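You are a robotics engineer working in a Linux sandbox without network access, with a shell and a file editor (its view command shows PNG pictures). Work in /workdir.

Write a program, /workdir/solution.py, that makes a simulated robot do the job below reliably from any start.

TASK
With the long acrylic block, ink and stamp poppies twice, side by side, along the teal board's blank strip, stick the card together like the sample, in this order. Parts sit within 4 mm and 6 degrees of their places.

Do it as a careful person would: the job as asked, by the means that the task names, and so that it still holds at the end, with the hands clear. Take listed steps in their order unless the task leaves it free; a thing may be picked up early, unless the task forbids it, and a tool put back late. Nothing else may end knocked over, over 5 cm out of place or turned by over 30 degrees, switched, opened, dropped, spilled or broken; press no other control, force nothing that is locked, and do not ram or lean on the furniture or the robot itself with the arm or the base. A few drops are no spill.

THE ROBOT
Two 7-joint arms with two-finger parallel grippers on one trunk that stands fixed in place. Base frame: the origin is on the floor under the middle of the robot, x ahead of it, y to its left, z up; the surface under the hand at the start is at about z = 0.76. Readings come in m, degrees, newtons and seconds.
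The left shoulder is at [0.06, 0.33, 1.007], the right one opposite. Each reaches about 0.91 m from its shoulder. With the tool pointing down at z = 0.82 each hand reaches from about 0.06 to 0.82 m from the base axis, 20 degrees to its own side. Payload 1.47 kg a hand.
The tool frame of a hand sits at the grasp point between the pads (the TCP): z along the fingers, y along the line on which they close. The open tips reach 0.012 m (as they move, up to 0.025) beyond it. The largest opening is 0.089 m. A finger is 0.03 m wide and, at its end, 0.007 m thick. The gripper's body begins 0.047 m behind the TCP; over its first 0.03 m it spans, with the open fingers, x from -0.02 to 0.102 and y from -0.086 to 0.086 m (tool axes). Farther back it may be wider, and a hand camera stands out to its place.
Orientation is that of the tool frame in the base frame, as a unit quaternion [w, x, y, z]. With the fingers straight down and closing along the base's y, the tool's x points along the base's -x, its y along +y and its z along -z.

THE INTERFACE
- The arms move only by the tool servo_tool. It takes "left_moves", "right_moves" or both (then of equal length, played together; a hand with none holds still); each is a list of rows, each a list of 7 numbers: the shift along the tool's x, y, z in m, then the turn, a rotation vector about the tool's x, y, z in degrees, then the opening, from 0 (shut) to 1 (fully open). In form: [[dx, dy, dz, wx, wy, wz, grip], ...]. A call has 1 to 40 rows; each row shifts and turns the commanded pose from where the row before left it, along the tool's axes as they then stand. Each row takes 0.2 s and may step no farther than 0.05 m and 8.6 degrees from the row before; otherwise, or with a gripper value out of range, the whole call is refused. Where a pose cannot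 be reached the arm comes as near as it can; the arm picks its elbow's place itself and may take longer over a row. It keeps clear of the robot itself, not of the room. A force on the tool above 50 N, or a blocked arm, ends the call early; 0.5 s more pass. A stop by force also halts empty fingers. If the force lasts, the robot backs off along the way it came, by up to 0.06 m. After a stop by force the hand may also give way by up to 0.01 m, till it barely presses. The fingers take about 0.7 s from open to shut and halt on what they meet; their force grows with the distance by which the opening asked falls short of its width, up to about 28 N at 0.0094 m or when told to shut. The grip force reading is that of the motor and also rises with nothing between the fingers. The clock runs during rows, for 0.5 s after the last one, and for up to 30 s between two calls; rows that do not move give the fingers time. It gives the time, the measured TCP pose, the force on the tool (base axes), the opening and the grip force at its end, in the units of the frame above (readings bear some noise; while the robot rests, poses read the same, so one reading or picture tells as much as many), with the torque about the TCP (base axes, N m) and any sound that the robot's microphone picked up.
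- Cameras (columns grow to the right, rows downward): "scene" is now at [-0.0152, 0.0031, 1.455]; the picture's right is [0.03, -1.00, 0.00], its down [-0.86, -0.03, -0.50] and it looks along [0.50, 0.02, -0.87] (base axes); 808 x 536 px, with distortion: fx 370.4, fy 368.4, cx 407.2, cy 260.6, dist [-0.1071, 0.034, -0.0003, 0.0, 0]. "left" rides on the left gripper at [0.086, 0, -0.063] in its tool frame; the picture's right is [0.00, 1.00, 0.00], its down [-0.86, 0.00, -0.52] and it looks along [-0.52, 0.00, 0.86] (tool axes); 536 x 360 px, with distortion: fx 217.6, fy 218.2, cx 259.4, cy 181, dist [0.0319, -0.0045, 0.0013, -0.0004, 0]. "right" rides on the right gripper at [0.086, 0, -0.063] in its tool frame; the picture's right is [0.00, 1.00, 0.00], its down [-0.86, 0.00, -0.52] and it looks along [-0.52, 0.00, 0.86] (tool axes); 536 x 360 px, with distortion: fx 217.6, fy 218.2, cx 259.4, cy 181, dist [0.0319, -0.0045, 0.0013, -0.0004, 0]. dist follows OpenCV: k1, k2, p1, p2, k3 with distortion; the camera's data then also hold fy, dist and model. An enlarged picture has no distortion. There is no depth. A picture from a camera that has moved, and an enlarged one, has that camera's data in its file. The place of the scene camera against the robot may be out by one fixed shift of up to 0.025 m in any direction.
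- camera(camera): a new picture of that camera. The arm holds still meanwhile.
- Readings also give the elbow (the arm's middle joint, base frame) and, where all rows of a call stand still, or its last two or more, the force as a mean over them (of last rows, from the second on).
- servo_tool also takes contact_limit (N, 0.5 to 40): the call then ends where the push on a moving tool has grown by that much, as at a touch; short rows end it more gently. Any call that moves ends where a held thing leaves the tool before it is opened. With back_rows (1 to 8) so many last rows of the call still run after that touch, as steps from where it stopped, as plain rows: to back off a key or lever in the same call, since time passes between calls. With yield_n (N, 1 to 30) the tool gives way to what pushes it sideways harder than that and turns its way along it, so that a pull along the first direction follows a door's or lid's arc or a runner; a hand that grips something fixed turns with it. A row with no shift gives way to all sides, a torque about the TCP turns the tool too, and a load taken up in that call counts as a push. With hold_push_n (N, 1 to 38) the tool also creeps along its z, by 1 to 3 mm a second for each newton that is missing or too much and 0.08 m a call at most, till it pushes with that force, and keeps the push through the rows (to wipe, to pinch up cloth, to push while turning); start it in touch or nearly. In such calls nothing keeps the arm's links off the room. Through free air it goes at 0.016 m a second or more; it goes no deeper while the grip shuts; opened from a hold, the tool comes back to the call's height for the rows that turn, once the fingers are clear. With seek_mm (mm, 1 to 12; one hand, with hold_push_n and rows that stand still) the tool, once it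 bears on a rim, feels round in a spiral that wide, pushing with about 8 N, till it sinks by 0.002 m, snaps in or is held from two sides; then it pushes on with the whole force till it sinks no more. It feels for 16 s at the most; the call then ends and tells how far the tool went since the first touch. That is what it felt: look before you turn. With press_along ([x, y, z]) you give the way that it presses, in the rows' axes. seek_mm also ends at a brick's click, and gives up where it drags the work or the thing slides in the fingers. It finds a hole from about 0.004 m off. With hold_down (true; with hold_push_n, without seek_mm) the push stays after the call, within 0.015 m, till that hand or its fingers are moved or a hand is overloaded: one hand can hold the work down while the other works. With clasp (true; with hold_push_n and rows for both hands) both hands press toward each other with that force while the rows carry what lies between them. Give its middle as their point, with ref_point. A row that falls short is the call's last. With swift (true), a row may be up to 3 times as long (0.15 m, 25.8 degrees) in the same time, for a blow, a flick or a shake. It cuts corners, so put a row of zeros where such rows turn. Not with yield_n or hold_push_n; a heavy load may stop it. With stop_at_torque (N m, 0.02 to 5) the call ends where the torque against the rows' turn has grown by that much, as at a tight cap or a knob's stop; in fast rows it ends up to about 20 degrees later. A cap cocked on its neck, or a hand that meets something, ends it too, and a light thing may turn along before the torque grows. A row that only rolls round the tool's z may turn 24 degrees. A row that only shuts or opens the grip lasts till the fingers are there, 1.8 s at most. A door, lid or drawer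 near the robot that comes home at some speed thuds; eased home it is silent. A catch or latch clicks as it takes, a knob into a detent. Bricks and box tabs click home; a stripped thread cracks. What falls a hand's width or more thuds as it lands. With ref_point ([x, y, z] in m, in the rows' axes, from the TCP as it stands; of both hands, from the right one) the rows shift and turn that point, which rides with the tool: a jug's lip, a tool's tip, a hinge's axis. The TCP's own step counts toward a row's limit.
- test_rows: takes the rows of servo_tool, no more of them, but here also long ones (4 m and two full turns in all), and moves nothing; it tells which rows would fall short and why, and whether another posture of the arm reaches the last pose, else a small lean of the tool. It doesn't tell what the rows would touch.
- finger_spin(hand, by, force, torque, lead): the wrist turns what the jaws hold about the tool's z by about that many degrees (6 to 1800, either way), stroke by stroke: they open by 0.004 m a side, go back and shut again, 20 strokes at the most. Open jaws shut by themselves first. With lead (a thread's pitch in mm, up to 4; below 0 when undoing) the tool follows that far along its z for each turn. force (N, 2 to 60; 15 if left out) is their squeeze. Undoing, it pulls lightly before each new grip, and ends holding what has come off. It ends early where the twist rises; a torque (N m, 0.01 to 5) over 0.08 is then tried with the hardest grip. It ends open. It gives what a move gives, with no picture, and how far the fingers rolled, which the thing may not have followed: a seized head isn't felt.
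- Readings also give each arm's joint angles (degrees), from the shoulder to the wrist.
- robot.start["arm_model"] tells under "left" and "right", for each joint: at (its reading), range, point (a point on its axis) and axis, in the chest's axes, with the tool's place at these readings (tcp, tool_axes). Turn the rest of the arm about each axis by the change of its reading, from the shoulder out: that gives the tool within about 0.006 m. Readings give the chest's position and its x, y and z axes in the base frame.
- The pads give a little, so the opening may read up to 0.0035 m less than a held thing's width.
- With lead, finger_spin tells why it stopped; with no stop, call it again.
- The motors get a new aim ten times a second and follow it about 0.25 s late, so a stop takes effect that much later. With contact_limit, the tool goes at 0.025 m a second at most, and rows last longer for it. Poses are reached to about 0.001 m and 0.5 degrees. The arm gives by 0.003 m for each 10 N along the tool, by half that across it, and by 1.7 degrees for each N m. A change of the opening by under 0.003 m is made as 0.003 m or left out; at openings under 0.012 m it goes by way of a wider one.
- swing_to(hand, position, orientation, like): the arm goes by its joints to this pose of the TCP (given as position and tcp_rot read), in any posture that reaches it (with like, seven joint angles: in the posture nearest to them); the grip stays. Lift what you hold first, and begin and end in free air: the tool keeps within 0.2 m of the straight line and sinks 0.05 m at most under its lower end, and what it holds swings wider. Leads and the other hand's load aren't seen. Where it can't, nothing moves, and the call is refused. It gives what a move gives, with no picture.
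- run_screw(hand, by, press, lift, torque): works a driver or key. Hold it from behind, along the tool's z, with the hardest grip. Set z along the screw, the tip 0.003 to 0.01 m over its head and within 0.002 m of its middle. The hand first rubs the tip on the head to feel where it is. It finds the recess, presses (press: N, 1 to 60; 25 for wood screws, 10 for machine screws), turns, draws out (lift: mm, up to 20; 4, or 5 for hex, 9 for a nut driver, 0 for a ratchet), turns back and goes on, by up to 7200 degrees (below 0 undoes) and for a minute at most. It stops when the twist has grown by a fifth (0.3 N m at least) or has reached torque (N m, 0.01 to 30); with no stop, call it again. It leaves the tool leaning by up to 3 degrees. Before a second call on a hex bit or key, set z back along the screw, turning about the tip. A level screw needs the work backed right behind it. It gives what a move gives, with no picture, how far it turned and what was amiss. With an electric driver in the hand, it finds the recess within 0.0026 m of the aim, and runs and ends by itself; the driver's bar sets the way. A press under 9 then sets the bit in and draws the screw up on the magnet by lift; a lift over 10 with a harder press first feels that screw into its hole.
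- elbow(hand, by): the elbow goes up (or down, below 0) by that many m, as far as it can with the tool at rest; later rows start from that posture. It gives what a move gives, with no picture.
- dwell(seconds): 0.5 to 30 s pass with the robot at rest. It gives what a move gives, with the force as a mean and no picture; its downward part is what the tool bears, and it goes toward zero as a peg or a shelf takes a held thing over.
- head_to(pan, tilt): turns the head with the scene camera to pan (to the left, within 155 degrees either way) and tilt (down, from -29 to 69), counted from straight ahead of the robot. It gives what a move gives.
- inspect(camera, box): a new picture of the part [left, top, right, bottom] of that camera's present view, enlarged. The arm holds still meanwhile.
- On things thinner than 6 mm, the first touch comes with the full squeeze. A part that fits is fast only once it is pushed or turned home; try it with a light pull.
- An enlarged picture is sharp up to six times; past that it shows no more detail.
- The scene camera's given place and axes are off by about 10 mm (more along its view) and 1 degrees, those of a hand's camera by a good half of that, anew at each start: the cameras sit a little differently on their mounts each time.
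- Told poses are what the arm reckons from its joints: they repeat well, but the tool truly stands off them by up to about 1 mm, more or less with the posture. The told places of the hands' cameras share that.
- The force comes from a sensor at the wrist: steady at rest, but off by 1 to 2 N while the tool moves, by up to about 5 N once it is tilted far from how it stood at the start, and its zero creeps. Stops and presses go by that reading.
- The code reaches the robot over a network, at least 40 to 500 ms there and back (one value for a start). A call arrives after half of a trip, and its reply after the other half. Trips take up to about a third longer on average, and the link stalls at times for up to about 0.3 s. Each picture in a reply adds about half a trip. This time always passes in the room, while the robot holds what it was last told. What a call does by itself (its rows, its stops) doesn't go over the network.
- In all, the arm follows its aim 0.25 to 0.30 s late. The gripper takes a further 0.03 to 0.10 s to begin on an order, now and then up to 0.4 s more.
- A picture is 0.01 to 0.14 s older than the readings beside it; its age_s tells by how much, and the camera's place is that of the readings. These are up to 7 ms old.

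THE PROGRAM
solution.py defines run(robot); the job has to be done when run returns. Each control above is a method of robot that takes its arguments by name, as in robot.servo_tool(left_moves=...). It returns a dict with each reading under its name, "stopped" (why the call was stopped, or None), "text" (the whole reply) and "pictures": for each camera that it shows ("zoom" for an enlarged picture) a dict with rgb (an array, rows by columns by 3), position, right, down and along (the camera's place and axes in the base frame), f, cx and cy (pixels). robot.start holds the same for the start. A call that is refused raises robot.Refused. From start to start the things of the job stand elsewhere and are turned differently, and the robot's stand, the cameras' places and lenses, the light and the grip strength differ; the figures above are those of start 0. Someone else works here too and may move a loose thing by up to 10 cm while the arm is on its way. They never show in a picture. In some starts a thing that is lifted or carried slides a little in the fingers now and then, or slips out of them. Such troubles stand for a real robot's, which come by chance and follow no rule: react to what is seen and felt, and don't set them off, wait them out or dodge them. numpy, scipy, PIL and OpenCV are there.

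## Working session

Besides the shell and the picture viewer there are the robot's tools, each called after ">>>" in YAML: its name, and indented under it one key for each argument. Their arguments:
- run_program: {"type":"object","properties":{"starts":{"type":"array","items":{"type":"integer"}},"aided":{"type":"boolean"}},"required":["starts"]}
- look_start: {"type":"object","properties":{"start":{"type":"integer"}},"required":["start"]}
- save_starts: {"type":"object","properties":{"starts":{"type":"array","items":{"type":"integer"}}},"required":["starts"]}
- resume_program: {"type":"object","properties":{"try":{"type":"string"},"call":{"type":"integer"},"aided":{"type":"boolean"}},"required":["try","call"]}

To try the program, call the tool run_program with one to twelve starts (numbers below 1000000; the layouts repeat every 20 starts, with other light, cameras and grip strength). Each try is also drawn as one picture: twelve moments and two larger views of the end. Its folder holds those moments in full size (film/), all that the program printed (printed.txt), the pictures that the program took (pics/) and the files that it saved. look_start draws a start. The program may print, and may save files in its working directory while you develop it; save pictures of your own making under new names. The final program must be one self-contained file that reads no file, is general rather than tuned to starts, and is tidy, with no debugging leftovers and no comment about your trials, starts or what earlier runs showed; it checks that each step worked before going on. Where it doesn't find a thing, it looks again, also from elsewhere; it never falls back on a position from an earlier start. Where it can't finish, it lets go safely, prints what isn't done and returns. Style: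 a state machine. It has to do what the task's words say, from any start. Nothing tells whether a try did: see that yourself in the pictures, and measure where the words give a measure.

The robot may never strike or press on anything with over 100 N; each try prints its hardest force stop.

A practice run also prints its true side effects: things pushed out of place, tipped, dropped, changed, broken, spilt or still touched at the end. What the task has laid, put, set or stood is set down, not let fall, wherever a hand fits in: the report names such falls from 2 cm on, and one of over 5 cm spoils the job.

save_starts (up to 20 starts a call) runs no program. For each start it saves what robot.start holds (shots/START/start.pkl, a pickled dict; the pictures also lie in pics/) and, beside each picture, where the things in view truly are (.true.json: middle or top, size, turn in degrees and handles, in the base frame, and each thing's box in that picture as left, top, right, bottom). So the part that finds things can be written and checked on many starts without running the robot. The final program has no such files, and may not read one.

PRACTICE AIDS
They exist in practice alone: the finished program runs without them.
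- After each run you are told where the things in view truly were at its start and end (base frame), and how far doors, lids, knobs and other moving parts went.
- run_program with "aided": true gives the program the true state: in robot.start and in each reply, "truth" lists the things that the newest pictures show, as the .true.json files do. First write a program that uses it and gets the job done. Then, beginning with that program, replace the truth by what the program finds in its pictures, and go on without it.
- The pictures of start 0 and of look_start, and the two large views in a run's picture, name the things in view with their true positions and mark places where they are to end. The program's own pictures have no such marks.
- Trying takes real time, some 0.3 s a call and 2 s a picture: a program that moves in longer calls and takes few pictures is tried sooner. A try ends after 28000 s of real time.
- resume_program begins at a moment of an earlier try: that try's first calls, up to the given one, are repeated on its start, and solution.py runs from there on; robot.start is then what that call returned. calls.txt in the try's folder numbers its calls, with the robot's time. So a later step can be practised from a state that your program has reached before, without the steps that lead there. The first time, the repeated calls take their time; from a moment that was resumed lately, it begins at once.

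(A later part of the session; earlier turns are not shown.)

```bash
cd /workdir; cat dev/parts/p3_things.py dev/parts/p4_hand.py
```

```text
# ---------------------------------------------------------------- the things of the job

CARD_OUTLINE = rectangle(108, 139.7)
BOARD_OUTLINE = rectangle(210, 510, (40, 0))         # in the card's frame, like the easel
EASEL_OUTLINE = rectangle(72, 152, (109, 0))
BLOCK_OUTLINE = rectangle(59, 148)
STRIP_OUTLINE = rectangle(57, 140)
BORDER_OUTLINE = rectangle(10, 140)
BANNER_OUTLINE = np.array([(-10, -32), (0, -27), (10, -32), (10, 32), (0, 27), (-10, 32)]) * MM
POPPY_OUTLINE = circle(12.6, degrees=np.arange(0, 360, 36))
PETALS_OUTLINE = np.vstack([circle(6.6, rot2(turn) @ (6.7, 0), turn + np.linspace(-72, 72, 9))
                            for turn in range(0, 360, 72)])
CENTRE_OUTLINE = circle(6)
LABEL_OUTLINE = np.array([(-25, -35), (-16.5, -37.2), (1.5, -38), (17.7, -27.4), (24.7, -9.2),
                          (24.5, 11.3), (18, 26), (2.5, 38), (-25, 35.3)]) * MM
FELT_OUTLINE = rectangle(47, 75)

# The stamp's picture is a line of grass under flowers, given as (a, b, radius).
# The upper flowers are drawn differently on the stamp's label.
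GRASS_OUTLINE = rectangle(2, 67, (-22.3, 0))
LOW_FLOWERS = [(-12.1, 24, 3.8), (-11.8, 7.5, 3.8), (-11.8, -6.7, 3.8), (-12, -23.5, 3.8), (-0.4, 30.3, 5.3),
               (-2.8, 15.1, 5), (1.9, 0.2, 6), (-2.7, -14.4, 5), (-0.2, -29.6, 5.3)]
PRINT_FLOWERS = LOW_FLOWERS + [(11, 21.3, 5.8), (16.6, 7.7, 6.2), (16.6, -6.7, 6.2), (11, -20.7, 6.2)]
LABEL_FLOWERS = LOW_FLOWERS + [(11.5, 14.3, 6.5), (16.5, -4, 5.5), (15.7, -17.7, 5), (10.8, -26.7, 4.5)]
PRINT_PLACES = [spot(0, 33.5), spot(0, -33.5)]       # in the strip's frame


def draw_poppies(pattern, flowers, paper, ink):
    for a, b, radius in flowers:
        for size, value in ((radius + 0.3, ink), (radius - 0.3, paper), (0.4 * radius, ink)):
            pattern.paint(circle(size, (a, b)), value)
    pattern.paint(GRASS_OUTLINE, (paper + ink) / 2)
    return pattern


def label_pattern():
    pattern = Pattern(brightness, LABEL_OUTLINE, 3 * MM, 0.3 * MM, blur=1 * MM, least=0.45)
    pattern.weights, pattern.values = np.maximum(pattern.weights, pattern.inside), 0.3 + 0.7 * pattern.inside
    return draw_poppies(pattern, LABEL_FLOWERS, 1.0, -1.0)


def print_pattern():
    pattern = Pattern(inked, rectangle(48, 66), 3 * MM, 0.3 * MM, blur=0.8 * MM, least=0.4)
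    pattern.weights, pattern.values = pattern.inside, np.zeros_like(pattern.values)
    return draw_poppies(pattern, PRINT_FLOWERS, 0.0, 1.0)


def photo_pattern(view, outline, pose, z):
    """The ink marks within an outline, just as they look in this view."""
    pattern = Pattern(inked, 0.95 * outline, 4 * MM, blur=0.7 * MM, least=0.7)
    pattern.values, clear = view.plan(inked, pose, z, pattern.half, pattern.cell)
    pattern.weights = pattern.inside * clear
    return pattern


@dataclass(eq=False)
class Thing:
    """Something flat that a hand has to find."""
    name: str
    hand: 'Hand'
    pattern: Pattern
    outline: np.ndarray
    symmetry: int                # it looks the same again after this turn; 0 if it is round
    pose: Pose                   # where it was last seen or is expected
    base: float                  # the height that it rests at
    face: float = PAPER          # how far above its base the pattern lies
    thickness: float = PAPER
    bite: float = 8.4 * MM       # how far under its top the fingertips grip it, so that it may slide a little
    place: Pose = None           # where the sample has it, in the card's frame
    beneath: 'Thing' = None      # the part that it goes on, if not on the card itself
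    press_spots: tuple = (0,)    # in mm along b
    slack: int = 0               # how far from its middle it may be gripped, in mm along b
    flats: tuple = (0,)          # the directions across which it can be gripped
    stand: Pose = None           # where it lay ready, in the card's frame
    held: Pose = None            # while in the fingers: its pose in the hand's frame ...
    hang: float = 0.0            # ... and how far its base hangs under the TCP
    stuck: bool = False
    brushed: bool = False
    picks: int = 0
    nudges: int = 0
    wipes: int = 0
    failed_grips: list = field(default_factory=list)

    @property
    def width(self):
        return np.ptp(self.outline, axis=0).min()

    @property
    def depth(self):
        """How far it or the fingertips that hold it reach under the TCP."""
        return max(self.hang, tip_reach(self.width))

    @property
    def ends(self):
        """Where along b the fingertips can push its ends sideways."""
        b = max(self.outline[:, 1].max() - 22 * MM, 0)
        return {b, -b}

    @property
    def place_z(self):
        return CARD_Z + (PAPER if self.beneath else 0)

    def find_in(self, view, near, base, reach, turn):
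        """Its pose in a view, if it lies within reach and turn of near, and the quality of the match."""
        pose, quality = match(view, self.pattern, near, base + self.face, reach, min(turn, self.symmetry / 2))
        expected = pose.distance(near) < 4 * MM          # there a weaker match will do
        if quality < self.pattern.least - 0.1 * expected:
            return None, quality
        return pose.turned_towards(near.yaw, self.symmetry or 360), quality

    def grips(self):
        """Poses of the hand, in this thing's frame, from which the fingers close across its width."""
        return [spot(0, b, flat + side) for b in range(-self.slack, self.slack + 1, 5)
                for flat in self.flats for side in (90, -90)]


def card_parts(card, left, right):
    """The parts in the order of assembly: where they lie ready, and where the sample has them."""
    def part(name, hand, colour, outline, symmetry, stand, place, looks=None, band=3, **details):
        pattern = Pattern(colour, outline if looks is None else looks, band * MM, least=0.67)
        return Thing(name, hand, pattern, outline, symmetry, card * stand, STAND_Z, place=place, stand=stand, **details)

    border = dict(press_spots=(35, -35), slack=60)
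    flower = dict(looks=PETALS_OUTLINE, flats=(18, 54, 90, 126, 162))
    dome = dict(looks=circle(5.3), band=4.5, thickness=5 * MM, bite=6 * MM, flats=range(0, 180, 15))
    poppies = [part('orange poppy', left, orange, POPPY_OUTLINE, 72, spot(48, 126), spot(-40, -52), **flower),
               part('red poppy', left, red, POPPY_OUTLINE, 72, spot(48, 198), spot(-40, -21), **flower)]
    return [
        part('strip', right, white, STRIP_OUTLINE, 180, spot(-8, -172), spot(13.5, 0),
             press_spots=(35, -35), slack=40),
        part('lower border', right, red, BORDER_OUTLINE, 180, spot(70, -172), spot(-20.5, 0), **border),
        part('upper border', right, red, BORDER_OUTLINE, 180, spot(112, -172), spot(47.5, 0), **border),
        *poppies,
        part('banner', left, green, BANNER_OUTLINE, 180, spot(108, 160), spot(-40, 32), slack=25),
        *(part(f"{poppy.name}'s centre", left, black, CENTRE_OUTLINE, 0, spot(-64, 0) * poppy.stand, poppy.place,
               beneath=poppy, **dome) for poppy in poppies),
    ]


# ---------------------------------------------------------------- the hands

OPEN = 0.0888
GOOD_POSTURE = [25, -45, -50, 125, -35, 90, -110]
CAMERA_OUTLINE = rectangle(40, 50, (-82, 0))         # in the hand's frame
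TIPS_OUTLINE = rectangle(12, 30)                     # the shut fingertips, closing along a
TIPS_EDGE = 4 * MM                                   # from their middle to the edge of their flat end


class Setback(Exception):
    """A step did not work out; the job recovers and tries it again."""


def tip_reach(opening):
    """How far the fingertips stand beyond the TCP: they swing on links 55 mm long."""
    return 0.055 * np.sqrt(1 - (0.6448 - (OPEN - opening) / 0.11) ** 2) - 0.029


def downward(yaw):
    return Rotation.from_euler('yz', (180, yaw), degrees=True)


class Hand:
    """An arm with its fingers pointing down. In the hand's flat frame they close along
    the second axis, and the camera rides on the negative side of the first."""

    def __init__(self, robot, side):
        self.robot, self.side = robot, side
        self.sign = 1 if side == 'left' else -1
        self.reading = robot.start
        self.fix, self.level = np.zeros(6), 0.0      # corrections of its camera and its heights
        self.card = None                             # the card's pose as this hand sees it
        self.tare, self.parked, self.leaning = np.zeros(3), False, False
        self.opening, self.yaw = float(self.read('finger_gap')), 0.0
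        self.follow()

    def read(self, name):
        return np.array(self.reading[f'{self.side}_{name}'], float)

    @property
    def position(self):
        return self.read('position') - (0, 0, self.level)

    @property
    def rotation(self):
        return Rotation.from_quat(np.roll(self.read('tcp_rot'), -1))

    @property
    def pose(self):
        x, y, _ = self.rotation.apply((-1, 0, 0))
        return Pose(self.position[:2], np.degrees(np.arctan2(y, x))).turned_towards(self.yaw, 360)

    @property
    def holding(self):
        return self.read('grasp_force') > 3 and self.read('finger_gap') > max(self.opening, 4 * MM)

    @property
    def push(self):
        """The force on the tool, over what it read before the last touch."""
        return self.read('force') - self.tare

    def follow(self):
        """Take the measured pose as the commanded one, as the robot does after a stop."""
        self.aim, self.axes, self.yaw = self.position, self.rotation, self.pose.yaw

    def row_to(self, aim, axes):
        back = self.axes.inv()
        row = [*back.apply(aim - self.aim), *(back * axes).as_rotvec(degrees=True), min(self.opening / OPEN, 1.0)]
        self.aim, self.axes = aim, axes
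        return [float(value) for value in row]

    def send(self, rows, **options):
        """Play rows; True if they ended at a touch that was asked for."""
        self.reading = self.robot.servo_tool(**{f'{self.side}_moves': rows}, **options)
        self.parked = False
        stopped = self.reading['stopped']
        if not stopped and np.linalg.norm(self.position - self.aim) < 0.015:
            return False
        self.follow()
        if stopped and 'contact_limit' in options and 'left the tool' not in stopped:
            return True
        raise Setback(stopped or f'the {self.side} arm fell short')

    def move(self, *waypoints, step=0.03):
        """Go upright in straight lines through (pose, height) waypoints."""
        if self.leaning:
            self.lean(np.zeros(3))
        path = [np.r_[self.aim, self.yaw]]
        for pose, z in waypoints:
            goal = np.r_[pose.xy, z, pose.yaw]
            change = goal - path[-1]
            count = np.ceil(max(np.linalg.norm(change[:3]) / step, abs(change[3]) / 7, 1))
            path += list(np.linspace(path[-1], goal, int(count) + 1)[1:])
        for first in range(1, len(path), 24):
            stretch = path[first:first + 24]
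            self.yaw = stretch[-1][3]
            self.send([self.row_to(point[:3], downward(point[3])) for point in stretch])

    def shift(self, by, **options):
        """Move without turning."""
        count = int(max(1, np.ceil(np.linalg.norm(by) / 0.03)))
        return self.send([self.row_to(self.aim + np.asarray(by) / count, self.axes) for _ in range(count)], **options)

    def lean(self, turn):
        """Tilt about the fingertips, by this rotation vector from upright."""
        reach = (0, 0, tip_reach(self.opening))
        tips = self.aim + self.axes.apply(reach)
        goal = Rotation.from_rotvec(turn, degrees=True) * downward(self.yaw)
        halfway = Rotation.concatenate([self.axes, goal]).mean()
        self.leaning = True
        self.send([self.row_to(tips - axes.apply(reach), axes) for axes in (halfway, goal)])
        self.leaning = bool(np.any(turn))

    def rise_to(self, z):
        if self.aim[2] < z - MM:
            self.shift((0, 0, z - self.aim[2]))

    def set_opening(self, opening):
        self.opening = min(opening, OPEN)
        self.shift((0, 0, 0))

    def fly(self, pose, z, opening=None):
        """Go to a pose over the top of everything, unless it is close by."""
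        cruise = max(z, self.aim[2], 0 if self.pose.close_to(pose, 0.02, 20) else TRAVEL_Z)
        self.rise_to(cruise)
        self.opening = self.opening if opening is None else min(opening, OPEN)
        self.move((pose, cruise), (pose, z), step=0.04)

    def settle(self, pose, z):
        """Go to a pose and make up for what the joints lag behind."""
        for _ in range(4):
            self.move((pose, z))
            lag, twist = self.position - self.aim, (self.rotation * self.axes.inv()).as_rotvec()
            if np.abs(lag).max() < 0.4 * MM and np.degrees(np.abs(twist).max()) < 0.3:
                return
            self.aim, self.axes = self.aim + 0.7 * lag, Rotation.from_rotvec(0.7 * twist) * self.axes

    def touch(self, lowest):
        """Sink gently to the height lowest; True if the hand met something on the way."""
        self.tare = self.read('force')
        for _ in range(3):
            if not self.shift((0, 0, lowest - self.aim[2]), contact_limit=2.0):
                return False
            if self.push[2] > 0.25:
                break
        return True

    def press(self, force, seconds, rest=0.0):
        """From a touch, push down without dragging what lies beneath; then ease off to rest below the touch."""
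        end = self.aim - (0, 0, rest)
        for _ in range(10):
            if self.push[2] > 0.92 * force:
                break
            self.shift(MM * np.r_[0.12 * self.push[:2], -0.3 * min(force - self.push[2], 5)])
        else:
            raise Setback('nothing bore the push')
        self.reading = self.robot.dwell(seconds=seconds)
        self.send([self.row_to(self.aim + (end - self.aim) / left, self.axes) for left in (3, 2, 1)])

    def dab(self, force):
        """From just above something, push it briefly with this force and rise again; True if it bore the push."""
        down, up = [-3] + [-0.4] * 22, [0, 3, 3]
        rows = [self.row_to(self.aim + (0, 0, step * MM), self.axes) for step in down + up]
        without_touch = self.aim[2]
        self.send(rows, contact_limit=force, back_rows=len(up))
        self.follow()
        return self.position[2] > without_touch + 2 * MM

    def park(self):
        """Lift the hand and swing it aside, into a posture that suits the whole job."""
        if self.parked:
            return
        with suppress(Setback):
            self.rise_to(TRAVEL_Z)
        with suppress(Setback):
            self.move((Pose((0.35, 0.25 * self.sign), self.yaw), 1.08), step=0.04)
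        position, yaw = [0.35, 0.5 * self.sign, 1.08], 90.0 * self.sign
        self.reading = self.robot.swing_to(hand=self.side, position=position, like=GOOD_POSTURE,
                                           orientation=np.roll(downward(yaw).as_quat(), 1).tolist())
        self.yaw, self.parked = yaw, True
        self.follow()

    def look(self):
        """A view from this hand's camera, without its fingers."""
        picture = self.robot.camera(camera=self.side)['pictures'][self.side]
        view = View({**picture, 'position': np.subtract(picture['position'], (0, 0, self.level))}, self.fix)
        gap = self.read('finger_gap')
        tip = tip_reach(gap)
        finger = np.array([(x, y, z) for half, thick, z in ((0.014, 0.009, tip), (0.018, 0.016, tip - 0.03),
                                                            (0.02, 0.03, -0.06))
                           for x in (-half, half) for y in (gap / 2, gap / 2 + thick)])
        for side in (1, -1):
            view.hide(self.position + self.rotation.apply(finger * (1, side, 1)))
        return view
```

```bash
cd /workdir; sed -n 1,340p dev/parts/p5_job.py
```

```text
# ---------------------------------------------------------------- the job

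INK_FORCE, STAMP_FORCE, STICK_FORCE = 14.0, 20.0, 7.0
BLOCK_CARRY_Z = 0.80     # heights of a carried thing's base: low, in case it slips out
PART_CARRY_Z = 0.7875
LANE = 18 * MM           # parts travel along this line of the card, clear of easel and stands
GAP = 1.8 * MM           # left between neighbours, so that none comes to lie on another's edge
LEAN = 8.0               # of a hand that presses a part on: a finger's edge clings less than the flat tips
WIPE = 3 * MM            # the fingertips slide this far to come off a part that clings to them
SUPPORTS = (TABLE_Z, BOARD_Z, CARD_Z, CARD_Z + PAPER, STAND_Z, STAND_Z + PAPER)
MOST_PICKS, MOST_NUDGES, MOST_WIPES, MOST_SETBACKS, MOST_STAMPINGS = 8, 6, 6, 8, 4


class State(Enum):
    SURVEY = auto()          # arms aside; find board, ink pad and block
    CALIBRATE = auto()       # each hand measures its camera and its height on the card
    FIND = auto()            # look at the thing in turn and decide what it needs
    PICK = auto()
    INK = auto()
    STAMP = auto()
    CHECK_PRINT = auto()
    PUT_BACK = auto()        # the block
    LAY = auto()             # a part
    BRUSH = auto()           # off a neighbour's edge
    NUDGE = auto()           # into its place
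    PRESS = auto()
    WIPE_OFF = auto()        # the fingertips from a part that clings to them
    NEXT = auto()
    RECOVER = auto()
    FINISH = auto()
    DONE = auto()


class Job:
    """Each state is the method of its name and returns the next state; a Setback leads to RECOVER."""

    def __init__(self, robot):
        self.robot = robot
        self.left, self.right = Hand(robot, 'left'), Hand(robot, 'right')
        self.card_pattern = Pattern(pale, CARD_OUTLINE, 8 * MM, 0.5 * MM, least=0.45)
        self.print_pattern = print_pattern()
        self.block = self.pad = self.strip = self.block_home = self.label_photo = None
        self.parts, self.to_do = [], []
        self.calibrated = False
        self.block_step = State.INK                  # what comes next with the block in hand
        self.prints = self.stampings = self.setbacks = 0
        self.flaws = []

    def run(self):
        state = State.SURVEY
        while state is not State.DONE:
            try:
                state = getattr(self, state.name.lower())()
            except (Setback, self.robot.Refused) as trouble:
                print(f'{state.name.lower()}: {trouble}')
                self.setbacks += 1
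                if state is State.FINISH:
                    break
                state = State.RECOVER if self.setbacks <= MOST_SETBACKS else State.FINISH
        self.report()

    @property
    def thing(self):
        return self.to_do[0]

    # ------------------------------------------------------------ states

    def survey(self):
        for hand in (self.left, self.right):
            hand.park()
        card = self.find_board()
        self.left.card = self.right.card = card
        self.parts = card_parts(card, self.left, self.right)
        self.strip = self.parts[0]
        beside_board = card * spot(150, -370)
        self.block = Thing('acrylic block', self.right, label_pattern(), BLOCK_OUTLINE, 360, beside_board,
                           TABLE_Z, face=LABEL_Z - TABLE_Z, thickness=0.02, bite=16 * MM)
        self.pad = Thing('ink pad', self.right, Pattern(navy, FELT_OUTLINE, 5 * MM), FELT_OUTLINE, 180,
                         beside_board, TABLE_Z, 0.0125)
        self.to_do = [self.block] + self.parts
        for thing in (self.block, self.pad):
            self.search_with_head(thing)
        return State.CALIBRATE

    def calibrate(self):
        rough = self.right.card
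        self.calibrate_hand(self.left)
        self.left.park()
        self.right.card = self.left.card
        self.calibrate_hand(self.right)
        for part in self.parts:
            part.pose = part.hand.card * part.stand
        for thing in (self.block, self.pad):
            thing.pose = self.right.card * rough.inverse() * thing.pose
        self.locate(self.pad)
        self.calibrated = True
        return State.FIND

    def find(self):
        thing = self.thing
        self.other_hand().park()
        view = self.locate(thing)
        if thing is self.block:
            if self.block_home is None:
                self.block_home, self.label_photo = thing.pose, photo_pattern(view, LABEL_OUTLINE, thing.pose, LABEL_Z)
            at_home = thing.pose.close_to(self.block_home, 0.035, 15) and thing.base == TABLE_Z
            return State.NEXT if self.prints == len(PRINT_PLACES) and at_home else State.PICK
        if thing is self.strip and thing.pattern.colour is white:
            self.judge_prints(view)
            thing.pattern = photo_pattern(view, thing.outline, thing.pose, thing.base + thing.face)
        if self.card_has_moved(thing.hand, view):
            return State.FIND
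        if thing.stuck:
            if not self.in_place(thing, 4 * MM, 6):
                self.flaws.append(f'the {thing.name} is stuck off its place')
            return State.NEXT
        if not self.in_place(thing, 15 * MM, 36 if thing.slack == 0 else 10):
            return State.PICK
        gap = clearance(thing.pose.at(thing.outline), self.stuck_outlines(thing.hand, thing.place_z))
        if gap < GAP / 2 and not thing.brushed:
            return State.BRUSH
        straight = min(4.0, np.degrees(4.4 * MM / np.ptp(thing.outline[:, 1])))
        return State.PRESS if self.in_place(thing, 3 * MM, straight) or thing.nudges >= MOST_NUDGES else State.NUDGE

    def pick(self):
        thing, hand = self.thing, self.thing.hand
        if thing.picks >= MOST_PICKS:
            return State.FINISH
        thing.picks += 1
        pose = self.best_grip(thing)[0]
        thing.failed_grips.append(pose)
        top = thing.base + thing.thickness + tip_reach(thing.width)      # the hand's height with the tips at its top
        swing = tip_reach(thing.width) - tip_reach(hand.opening)         # the tips sink as they close
        hand.fly(pose, top + 0.02, self.opening_for(thing))
        hand.settle(pose, top + 5 * MM)
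        if hand.touch(top - thing.bite):
            if hand.position[2] + swing > top - (12 * MM if thing is self.block else MM):
                raise Setback(f'the fingers landed on something at the {thing.name}')
            hand.shift((0, 0, swing))
        hand.set_opening(0 if thing is self.block else thing.width - 4 * MM)
        if not hand.holding:
            raise Setback(f'the fingers missed the {thing.name}')
        thing.failed_grips.clear()
        thing.held, thing.hang, thing.brushed = pose.inverse() * thing.pose, hand.position[2] - thing.base, False
        if self.block_step is State.STAMP:
            self.block_step = State.INK
        self.measure_grip(thing)
        hand.rise_to(self.carry_height(thing))
        return self.use_for(thing)

    def ink(self):
        self.locate(self.pad)
        felt = self.pad.pose.turned_towards(self.right.card.yaw, 180)
        for a in (2.5, -2.5):    # the felt is hardly larger than the stamp
            self.set_stamp_on(felt * spot(a, 0), FELT_Z)
            if self.block.hang - tip_reach(self.block.width) > 10 * MM:
                self.release(self.block, FELT_Z)     # it has slid down: take it anew while the pad bears it
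                return State.FIND
            self.right.press(INK_FORCE, 0.5)
        self.block_step = State.STAMP
        return self.block_step

    def stamp(self):
        self.locate(self.strip)
        self.set_stamp_on(self.strip.pose * PRINT_PLACES[self.prints], self.strip.base + PAPER)
        self.block_step = State.CHECK_PRINT
        self.stampings += 1
        self.right.press(STAMP_FORCE, 1.5)
        return self.block_step

    def check_print(self):
        self.go_beside(self.pad)
        view = self.head_view(self.strip.pose, 0.12)
        strip, _ = self.strip.find_in(view, self.strip.pose, self.strip.base, 0.05, 10)
        if strip is None:
            raise Setback('the strip is out of sight')
        place = strip * PRINT_PLACES[self.prints]
        if match(view, self.print_pattern, place, self.strip.base + PAPER, 12 * MM, 8)[1] >= self.print_pattern.least:
            self.prints += 1
        elif self.stampings >= MOST_STAMPINGS:
            return State.FINISH
        self.block_step = State.INK if self.prints < len(PRINT_PLACES) else State.PUT_BACK
        return self.block_step

    def put_back(self):
        hand, block = self.right, self.block
        for a, b in ((0, 0), (30, 0), (-30, 0), (0, 30), (0, -30)):
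            self.bring_block(self.block_home * spot(a, b), TABLE_Z + 0.02)
            if hand.touch(TABLE_Z + block.hang - 5 * MM) and hand.position[2] - block.hang < TABLE_Z + 4 * MM:
                self.release(block, TABLE_Z)
                return State.FIND
        raise Setback('there is no room for the block')

    def lay(self):
        part, hand = self.thing, self.thing.hand
        hover = part.place_z + 7 * MM + part.depth
        self.carry(part, hand.card * part.place)
        hand.move((self.hand_pose(part, hand.card * part.place), hover))
        if self.card_has_moved(hand, self.look_past_load(hand)):
            return State.LAY
        pose = self.hand_pose(part, self.aim_for(part))
        hand.fly(pose, hover)
        hand.settle(pose, hover)
        self.check_held(part)
        if self.finger_room(part, hand.pose, self.stuck_outlines(hand)) < 5 * MM:
            hand.touch(CARD_Z + PAPER + MM + part.depth)             # the tips stay off the stuck parts
        elif not hand.touch(part.place_z + part.depth - 3 * MM):
            raise Setback(f'the {part.name} met nothing at its place')
        self.release(part, part.place_z)
        return State.FIND

    def brush(self):
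        """Pass the fingertips from the neighbours over the part's edge: should it lean on them, it drops off."""
        part = self.thing
        outward = np.sign(part.place.xy[0] - self.strip.place.xy[0])
        part.brushed = True
        for b in part.ends:
            start = np.array((-outward * (part.width / 2 + 11 * MM), b))
            self.sweep(part.pose.at(start), part.pose.at(start + (outward * 8 * MM, 0)), CARD_Z + PAPER + 1.2 * MM)
        return State.FIND

    def nudge(self):
        """Push the part to its place with the side of the fingertips, from where it stands out most."""
        part, hand = self.thing, self.thing.hand
        part.nudges += 1
        aim = self.aim_for(part)
        off = aim.inverse() * part.pose.turned_towards(aim.yaw, part.symmetry or 1)
        reach = part.outline.max(axis=0) + TIPS_OUTLINE.max(axis=0)
        neighbours = self.stuck_outlines(hand, part.place_z)
        pushes = [(off.at((0, b)), np.array((1, 0))) for b in part.ends] + [(off.xy, np.array((0, 1)))]
        for point, axis in sorted(pushes, key=lambda push: -abs(push[0] @ push[1])):
            error, side = abs(point @ axis), axis * np.sign(point @ axis)
            start, end = point + side * (reach + 4 * MM), point + side * (reach - error)
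            if error > MM and clearance(aim.at(start + TIPS_OUTLINE), neighbours) > MM:
                self.sweep(aim.at(start), aim.at(end), part.base + 0.8 * MM)
                part.pose = Pose((part.pose.xy + aim.xy) / 2, part.pose.yaw)
                return State.FIND
        return State.PRESS

    def press(self):
        part, hand = self.thing, self.thing.hand
        a_axis, b_axis = rot2(hand.card.yaw).T
        for b in part.press_spots:
            self.poise(hand, part.pose.at((0, b * MM)) + TIPS_EDGE * a_axis)
            hand.lean(lift(-LEAN * b_axis, 0))
            marks = self.marks_around(part)
            if not hand.dab(STICK_FORCE):
                raise Setback(f'the fingertips met nothing at the {part.name}')
            if not self.stays_behind(part, marks):
                return State.WIPE_OFF
        part.stuck = True
        return State.FIND

    def wipe_off(self):
        """Set what clings to the fingertips down again, and slide them off it."""
        part, hand = self.thing, self.thing.hand
        part.wipes += 1
        top = part.base + part.thickness + tip_reach(0)
        hand.shift((0, 0, top + 4 * MM - hand.aim[2]))
        if not hand.touch(top - 3 * MM):
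            raise Setback(f'the fingertips met nothing at the {part.name}')
        hand.press(STICK_FORCE, 0.5, rest=0.6 * MM)
        for _ in range(3):
            hand.shift(lift(rot2(hand.card.yaw) @ (0, (-1) ** part.wipes * WIPE / 3), 0))
        if part.wipes > MOST_WIPES:
            return State.FINISH
        marks = self.marks_around(part)
        hand.shift((0, 0, 6 * MM))
        return State.FIND if self.stays_behind(part, marks) else State.WIPE_OFF

    def next(self):
        self.to_do.pop(0)
        self.setbacks = 0
        return State.FIND if self.to_do else State.FINISH

    def recover(self):
        if not self.calibrated:
            return State.SURVEY
        thing, hand = self.thing, self.thing.hand
        if thing.held is not None:
            if hand.holding:
                hand.rise_to(self.carry_height(thing))
                return self.use_for(thing)
            thing.pose, thing.held = hand.pose * thing.held, None
        elif hand.holding:
            hand.set_opening(self.opening_for(thing))
        hand.rise_to(self.look_height(thing))
        self.other_hand().park()
        if self.setbacks > 2:
            hand.park()
        self.search(thing)
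        return State.FIND

    def finish(self):
        if self.to_do and self.thing.held is not None and self.thing.hand.holding:
            thing = self.thing
            if thing is self.block:
                thing.hand.move((self.hand_pose(thing, self.block_home), self.carry_height(thing)))
            thing.hand.touch(TABLE_Z + thing.depth - 3 * MM)
            self.release(thing, thing.hand.position[2] - thing.hang)
        for hand in (self.left, self.right):
            hand.park()
        return State.DONE

    def report(self):
        undone = [f'print {number} is missing' for number in range(self.prints + 1, len(PRINT_PLACES) + 1)]
        if self.block in self.to_do and self.block.picks:
            undone.append('the block may not be back in its place')
        undone += [f'the {part.name} is not stuck on' for part in self.parts if not part.stuck]
        undone += self.flaws
        print('Not done: ' + '; '.join(undone) + '.' if undone else 'The card is stamped and stuck together.')

    # ------------------------------------------------------------ finding things

    def find_board(self):
        """The card's rough pose, from the teal board in the head's picture."""
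        pattern = Pattern(teal, BOARD_OUTLINE, 24 * MM, 3 * MM, least=0.5)
        for pan, tilt in ((None, None), (0, 60), (20, 50), (-20, 50)):
            if pan is not None:
                self.robot.head_to(pan=pan, tilt=tilt)
            view = View(self.robot.camera(camera='scene')['pictures']['scene'])
            card, quality = match(view, pattern, Pose((0.45, 0)), BOARD_Z, 0.35, 30)
            if quality >= pattern.least:
                return card
        raise Setback('the teal board is not in sight')

    def calibrate_hand(self, hand):
        """Feel the card's height, then fit the camera's mount to views of the card from three sides."""
        hand.fly(hand.card * spot(0, 0, 90 * hand.sign), 1.0, OPEN)
        card, quality = match(hand.look(), self.card_pattern, hand.card, CARD_Z, 0.08, 10)
        if quality < self.card_pattern.least:
            raise Setback('the card is not in sight')
        z = CARD_Z + tip_reach(0)
        hand.fly(card * spot(-10, 0, 90 * hand.sign), z + 0.025, 0)
        if not hand.touch(z - 0.02):
            raise Setback('the card was not felt')
        hand.level += hand.position[2] - z
        hand.follow()
        hand.rise_to(z + 0.02)
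        sightings = []
```

```bash
cd /workdir; sed -n 341,680p dev/parts/p5_job.py
```

```text
        for turn, z in ((90, 0.85), (90, 0.935), (170, 0.935), (10, 0.935)):
            hand.fly(card * spot(-10, 0, turn * hand.sign), z, OPEN)
            view = View(hand.look().picture)
            pose, quality = match(view, self.card_pattern, card, CARD_Z, 0.05, 10)
            if quality >= self.card_pattern.least:
                sightings.append((view, pose))
        fix, card, agreement = fit_camera(sightings) if len(sightings) >= 3 else (None, None, 0)
        if agreement < 0.6:
            raise Setback('the views of the card do not agree')
        hand.fix, hand.card = fix, card

    def card_has_moved(self, hand, view):
        """Over the card, bring its pose up to date from a view; True if it was far off."""
        old = hand.card
        if depth_in(CARD_OUTLINE, old.local(hand.pose.xy)) < 0:
            return False
        for part in self.parts:
            if part.held is None:
                self.hide_part(view, hand, part)
        card = fit_card(view, old) or self.seek_card(hand)
        for either in (self.left, self.right):
            either.card = card * old.inverse() * either.card
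        for part in self.parts:
            if part is not self.thing:
                part.pose = card * old.inverse() * part.pose
        return not card.close_to(old, 4 * MM, 3)

    def seek_card(self, hand):
        """Find the card anew, from high above."""
        card = hand.card
        for reach, turn in ((0.12, 30), (0.02, 5)):
            hand.fly(card * spot(-10, 0, 90 * hand.sign), TRAVEL_Z)
            view = self.look_past_load(hand)
            card, quality = match(view, self.card_pattern, card, CARD_Z, reach, turn)
        if quality < self.card_pattern.least:
            raise Setback('the card is not in sight')
        return fit_card(view, card) or card

    def head_view(self, pose, half):
        """An enlarged picture from the head of the square around a pose."""
        whole = View(self.robot.camera(camera='scene')['pictures']['scene'])
        corners = whole.project(lift(pose.xy + rectangle(2, 2) / MM * half, BOARD_Z))
        size = np.array(whole.clear.shape[::-1])
        low = np.clip(corners.min(axis=0), 0, size - 40)
        box = [int(value) for value in (*low, *np.clip(corners.max(axis=0), low + 40, size))]
        return View(self.robot.inspect(camera='scene', box=box)['pictures']['zoom'])

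    def look_past_load(self, hand):
        """A view from a hand, without the thing that it carries."""
        view, load, z = hand.look(), self.thing, hand.position[2]
        if load.held is not None:
            view.hide(prism((hand.pose * load.held).at(1.05 * load.outline), z - load.depth,
                            z - load.hang + load.thickness))
        return view

    def look_for(self, thing):
        return self.hide_lookalikes(self.look_past_load(thing.hand), thing)

    def hide_lookalikes(self, view, thing):
        if thing.place is not None:
            for part in self.parts:
                if part is not thing and part.pattern.colour is thing.pattern.colour:
                    self.hide_part(view, thing.hand, part)
        return view

    def hide_part(self, view, hand, part):
        view.hide(prism(self.seen_by(hand, part).at(part.outline), part.base, part.base + part.thickness))

    def locate(self, thing):
        """Bring a thing's pose up to date from close by; returns the view that shows it."""
        for _ in range(4):
            if self.block.held is not None:
                self.go_beside(thing)
            else:
                thing.hand.fly(self.best_grip(thing)[0], self.look_height(thing), self.opening_for(thing))
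            view = self.look_for(thing)
            pose, _ = thing.find_in(view, thing.pose, thing.base, 0.03, 12)
            if pose is None:
                self.search(thing)
                continue
            as_expected = pose.close_to(thing.pose, 6 * MM, 8)
            thing.pose = pose
            if as_expected:
                return view
            self.measure_base(thing)
        raise Setback(f'the {thing.name} is not seen clearly')

    def search(self, thing):
        """Look for a thing from above, from several sides, and at last with the head."""
        hand, last = thing.hand, thing.pose
        yaw = hand.yaw if self.block.held is not None else hand.card.yaw + 90 * hand.sign
        supports = (TABLE_Z,) if thing is self.pad else (TABLE_Z, CARD_Z, STAND_Z)
        for a, back in ((0, 0.03), (0.04, 0.11), (0.04, -0.06)):
            hand.fly(Pose(last.xy + (a, 0), yaw) * Pose((-back, 0)), TRAVEL_Z)
            if self.spot_in(self.look_for(thing), thing, last, 0.13, supports):
                break
        else:
            hand.park()
            self.search_with_head(thing)
        self.measure_base(thing)

    def search_with_head(self, thing):
        for x, y in ((0, 0), (0.2, 0), (0, -0.25), (0, 0.25), (0.2, -0.25), (0.2, 0.25)):
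            middle = Pose(thing.pose.xy + (x, y), thing.pose.yaw)
            view = self.hide_lookalikes(self.head_view(middle, 0.2), thing)
            if self.spot_in(view, thing, middle, 0.2, (thing.base,)):
                return
        raise Setback(f'the {thing.name} is nowhere in sight')

    def spot_in(self, view, thing, middle, reach, supports):
        """Search a wide area of a view, at any turn; True if the thing is there."""
        easel = thing.hand.card.at(EASEL_OUTLINE)
        view.hide(prism(easel, BOARD_Z, EASEL_Z))
        finds = [(*thing.find_in(view, middle, base, reach, 180), base) for base in supports]
        pose, _, base = max(finds, key=lambda find: find[1])
        if pose is None or depth_in(easel, pose.xy) > -15 * MM:
            return False
        thing.pose, thing.base = pose, base
        return True

    def measure_base(self, thing):
        """Find what a thing lies on: at its true height, views from two sides agree on its place."""
        if thing is self.pad:
            return
        hand, views = thing.hand, []
        for side in (1, -1):
            if self.block.held is not None:
                self.go_beside(thing, 20 * MM * (side - 1))
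            else:
                grip = self.best_grip(thing)[0]
                hand.fly(grip * spot(-20, 0) if side < 0 else grip * spot(20, 0), thing.base + 0.12)
            views.append(self.look_for(thing))
        finds = []
        for base in SUPPORTS:
            (first, quality), (second, other) = (thing.find_in(view, thing.pose, base, 0.03, 12) for view in views)
            if first and second:
                finds.append((first.distance(second) / MM - 5 * (quality + other), base, second))
        if finds:
            _, thing.base, thing.pose = min(finds, key=lambda find: find[0])

    def measure_grip(self, thing):
        """See how a thing sits in the fingers that have just closed on it; their pads set a part's turn."""
        if thing is self.block:
            return self.watch_block()
        hand = thing.hand
        pose, _ = thing.find_in(self.hide_lookalikes(hand.look(), thing), hand.pose * thing.held, thing.base, 8 * MM, 12)
        if pose is not None:
            thing.held = Pose(hand.pose.local(pose.xy), thing.held.yaw)

    def watch_block(self):
        """See how the block sits now; its label's size in the picture tells how far it has slid."""
        hand, block = self.right, self.block
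        self.check_held(block)
        view, near = hand.look(), hand.pose * block.held

        def fit(hang):
            return *match(view, self.label_photo, near, hand.position[2] - hang + block.face, 0.014, 6), hang

        best = fit(block.hang)
        for step in (MM, -MM):
            while (other := fit(best[2] + step))[1] > best[1] + 0.002:
                best = other
        if best[1] >= self.label_photo.least:
            block.held, block.hang = hand.pose.inverse() * best[0], best[2]

    def check_held(self, thing):
        if not thing.hand.holding:
            raise Setback(f'the {thing.name} slipped out')

    def judge_prints(self, view):
        for number, place in enumerate(PRINT_PLACES, 1):
            place = self.strip.pose * place
            found, _ = match(view, self.print_pattern, place, self.strip.base + PAPER, 12 * MM, 8)
            if not found.close_to(place, 4 * MM, 6):
                self.flaws.append(f'print {number} is off its place')

    # ------------------------------------------------------------ planning

    def other_hand(self):
        return self.left if self.thing.hand is self.right else self.right

    def use_for(self, thing):
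        """The state that goes on with a thing in the hand."""
        return self.block_step if thing is self.block else State.LAY

    def seen_by(self, hand, part):
        return hand.card * part.hand.card.inverse() * part.pose

    def in_place(self, part, distance, degrees):
        place = part.hand.card * part.place
        return part.pose.close_to(place, distance, degrees if part.symmetry else 180, part.symmetry or 360)

    def opening_for(self, thing):
        return OPEN if thing is self.block else thing.width + 12 * MM

    def look_height(self, thing):
        return max(thing.base, BOARD_Z) + 0.058

    def carry_height(self, thing):
        return thing.depth + max(BLOCK_CARRY_Z if thing is self.block else PART_CARRY_Z, thing.base + 8 * MM)

    def stuck_outlines(self, hand, level=CARD_Z):
        """The outlines of the stuck parts that stand above a level."""
        return [self.seen_by(hand, part).at(part.outline) for part in self.parts
                if part.stuck and part.base + part.thickness > level + MM]

    def finger_room(self, thing, pose, outlines):
        """How far the fingertips beside a thing stay from these outlines, with the hand at this pose."""
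        across = thing.width / 2 / MM + 7
        return min(clearance(pose.at(rectangle(30, 12, (0, side * across))), outlines) for side in (1, -1))

    def best_grip(self, thing):
        """The hand's pose for taking a thing, and the room that its fingers have there."""
        hand = thing.hand
        others = [part for part in self.parts if part is not thing]
        in_the_way = [self.seen_by(hand, part).at(part.outline) for part in others
                      if part.base + part.face > thing.base + MM]
        if thing.base < STAND_Z or thing.failed_grips:
            in_the_way += [(hand.card * part.stand).at((0.75, 0.9) * part.outline) for part in self.parts]
        choices = []
        for grip in thing.grips():
            pose = (thing.pose * grip).turned_towards(162 * hand.sign, 360)
            if not 35 <= hand.sign * pose.yaw <= 290:
                continue
            room = self.finger_room(thing, pose, in_the_way)
            from_easel = clearance(pose.at(CAMERA_OUTLINE), [hand.card.at(EASEL_OUTLINE)])
            failures = sum(pose.close_to(failed, 12 * MM, 15) for failed in thing.failed_grips)
            merit = (min(room, MM) + 3 * min(from_easel, 6 * MM) - 2 * MM * failures
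                     - 0.05 * np.linalg.norm(grip.xy) - 0.002 * MM * abs(pose.yaw - 90 * hand.sign))
            choices.append((merit, pose, room))
        return max(choices, key=lambda choice: choice[0])[1:]

    def aim_for(self, part):
        """The part's place, eased away from the neighbours that are stuck already."""
        hand = part.hand
        place = hand.card * part.place
        if part.beneath:
            return Pose((place.xy + part.beneath.pose.xy) / 2, place.yaw)
        neighbours = self.stuck_outlines(hand)
        changes = [(a, 0, yaw) for a in np.arange(-1.75, 2, 0.25) for yaw in (-1, -0.5, 0, 0.5, 1)]
        poses = [place * spot(*change) for change in sorted(changes, key=lambda change: np.dot((1, 0, 0.3), np.abs(change)))]
        return max(poses, key=lambda pose: round(min(clearance(pose.at(part.outline), neighbours), GAP), 4))

    def hand_pose(self, thing, pose):
        """Where the hand has to be for the thing in it to have this pose."""
        return (pose * thing.held.inverse()).turned_towards(162 * thing.hand.sign, 360)

    # ------------------------------------------------------------ handling

    def go_beside(self, thing, farther=0.0):
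        """With the block in hand, go where the camera sees past it to a thing."""
        hand = self.right
        over = self.hand_pose(self.block, Pose(thing.pose.xy, hand.card.yaw))
        aside = (0.09 if thing is self.pad else 0.07) + farther
        hand.rise_to(self.carry_height(self.block))
        hand.move((Pose(over.at((5 * MM, 0)) + rot2(hand.card.yaw) @ (aside, 0), over.yaw),
                   self.carry_height(self.block)))

    def carry(self, thing, pose):
        """Carry a thing low over a pose."""
        hand, z = thing.hand, self.carry_height(thing)
        hand.rise_to(z)
        goal = self.hand_pose(thing, pose)
        here, there = hand.card.inverse() * hand.pose, hand.card.inverse() * goal
        if thing is not self.block and abs(here.xy[1] - there.xy[1]) > 0.03:
            hand.move(*((hand.card * Pose((LANE, end.xy[1]), end.yaw), z) for end in (here, there)))
        hand.move((goal, z))

    def bring_block(self, pose, base):
        """Carry the block over a pose, and lower it to base until it is seen to hang just there."""
        hand, block = self.right, self.block
        self.carry(block, pose)
        self.watch_block()
        for _ in range(3):
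            hang = block.hang
            hand.settle(self.hand_pose(block, pose), base + block.depth)
            self.watch_block()
            if abs(block.hang - hang) < 1.5 * MM and (hand.pose * block.held).close_to(pose, 1 * MM, 1.5):
                break

    def set_stamp_on(self, pose, level):
        """Lower the stamp straight down until it touches what lies at this pose and level."""
        self.bring_block(pose, level + 6 * MM)
        if not self.right.touch(level + self.block.hang - 4 * MM):
            raise Setback('the stamp met nothing')

    def poise(self, hand, xy):
        """Bring the shut fingertips over a point of the card, just clear of the parts, without swinging the camera round."""
        if hand.opening > 0:
            hand.set_opening(0)
        pose = Pose(xy, hand.card.yaw + 90).turned_towards(hand.yaw, 180)
        z = self.thing.base + self.thing.thickness + 6 * MM + tip_reach(0)
        hand.rise_to(z)
        hand.settle(pose, z)

    def sweep(self, start, end, level):
        """Move the shut fingertips gently from start to end at this level, unless something is in their way."""
        hand = self.thing.hand
        self.poise(hand, start)
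        if not hand.touch(level + tip_reach(0)):
            hand.shift(lift(end - start, 0), contact_limit=3.0)
            hand.shift(lift(2 * MM * (start - end) / np.linalg.norm(start - end), 0))

    def marks_around(self, part):
        """How the card looks around the fingertips that are over a part."""
        hand, corner = part.hand, CARD_OUTLINE.max(axis=0)
        around = np.clip(hand.card.local(hand.pose.xy) + rectangle(70, 70), -corner, corner)
        return photo_pattern(hand.look(), around, hand.card, CARD_Z + PAPER)

    def stays_behind(self, part, marks):
        """With the fingertips just raised from a part: True if neither the card nor the part comes up with them."""
        hand = part.hand
        view = hand.look()
        resting, *lifted = (match(view, marks, hand.card, CARD_Z + PAPER + rise * MM, 0.7 * MM, 0)[1]
                            for rise in (0, 3, 4.5, 6))
        if resting < max(lifted):
            return False
        hand.rise_to(self.look_height(part))
        view, rise = self.look_for(part), hand.position[2] - tip_reach(0) - part.base - part.thickness
        resting, lifted = (part.find_in(view, part.pose, base, 8 * MM, 6)[1] for base in (part.base, part.base + rise))
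        return resting > max(lifted, 0.5)

    def release(self, thing, base):
        hand = thing.hand
        thing.pose, thing.base, thing.held = hand.pose * thing.held, base, None
        hand.set_opening(OPEN if thing is self.block else thing.width + 8 * MM)
        hand.rise_to(self.look_height(thing))


def run(robot):
    Job(robot).run()
```

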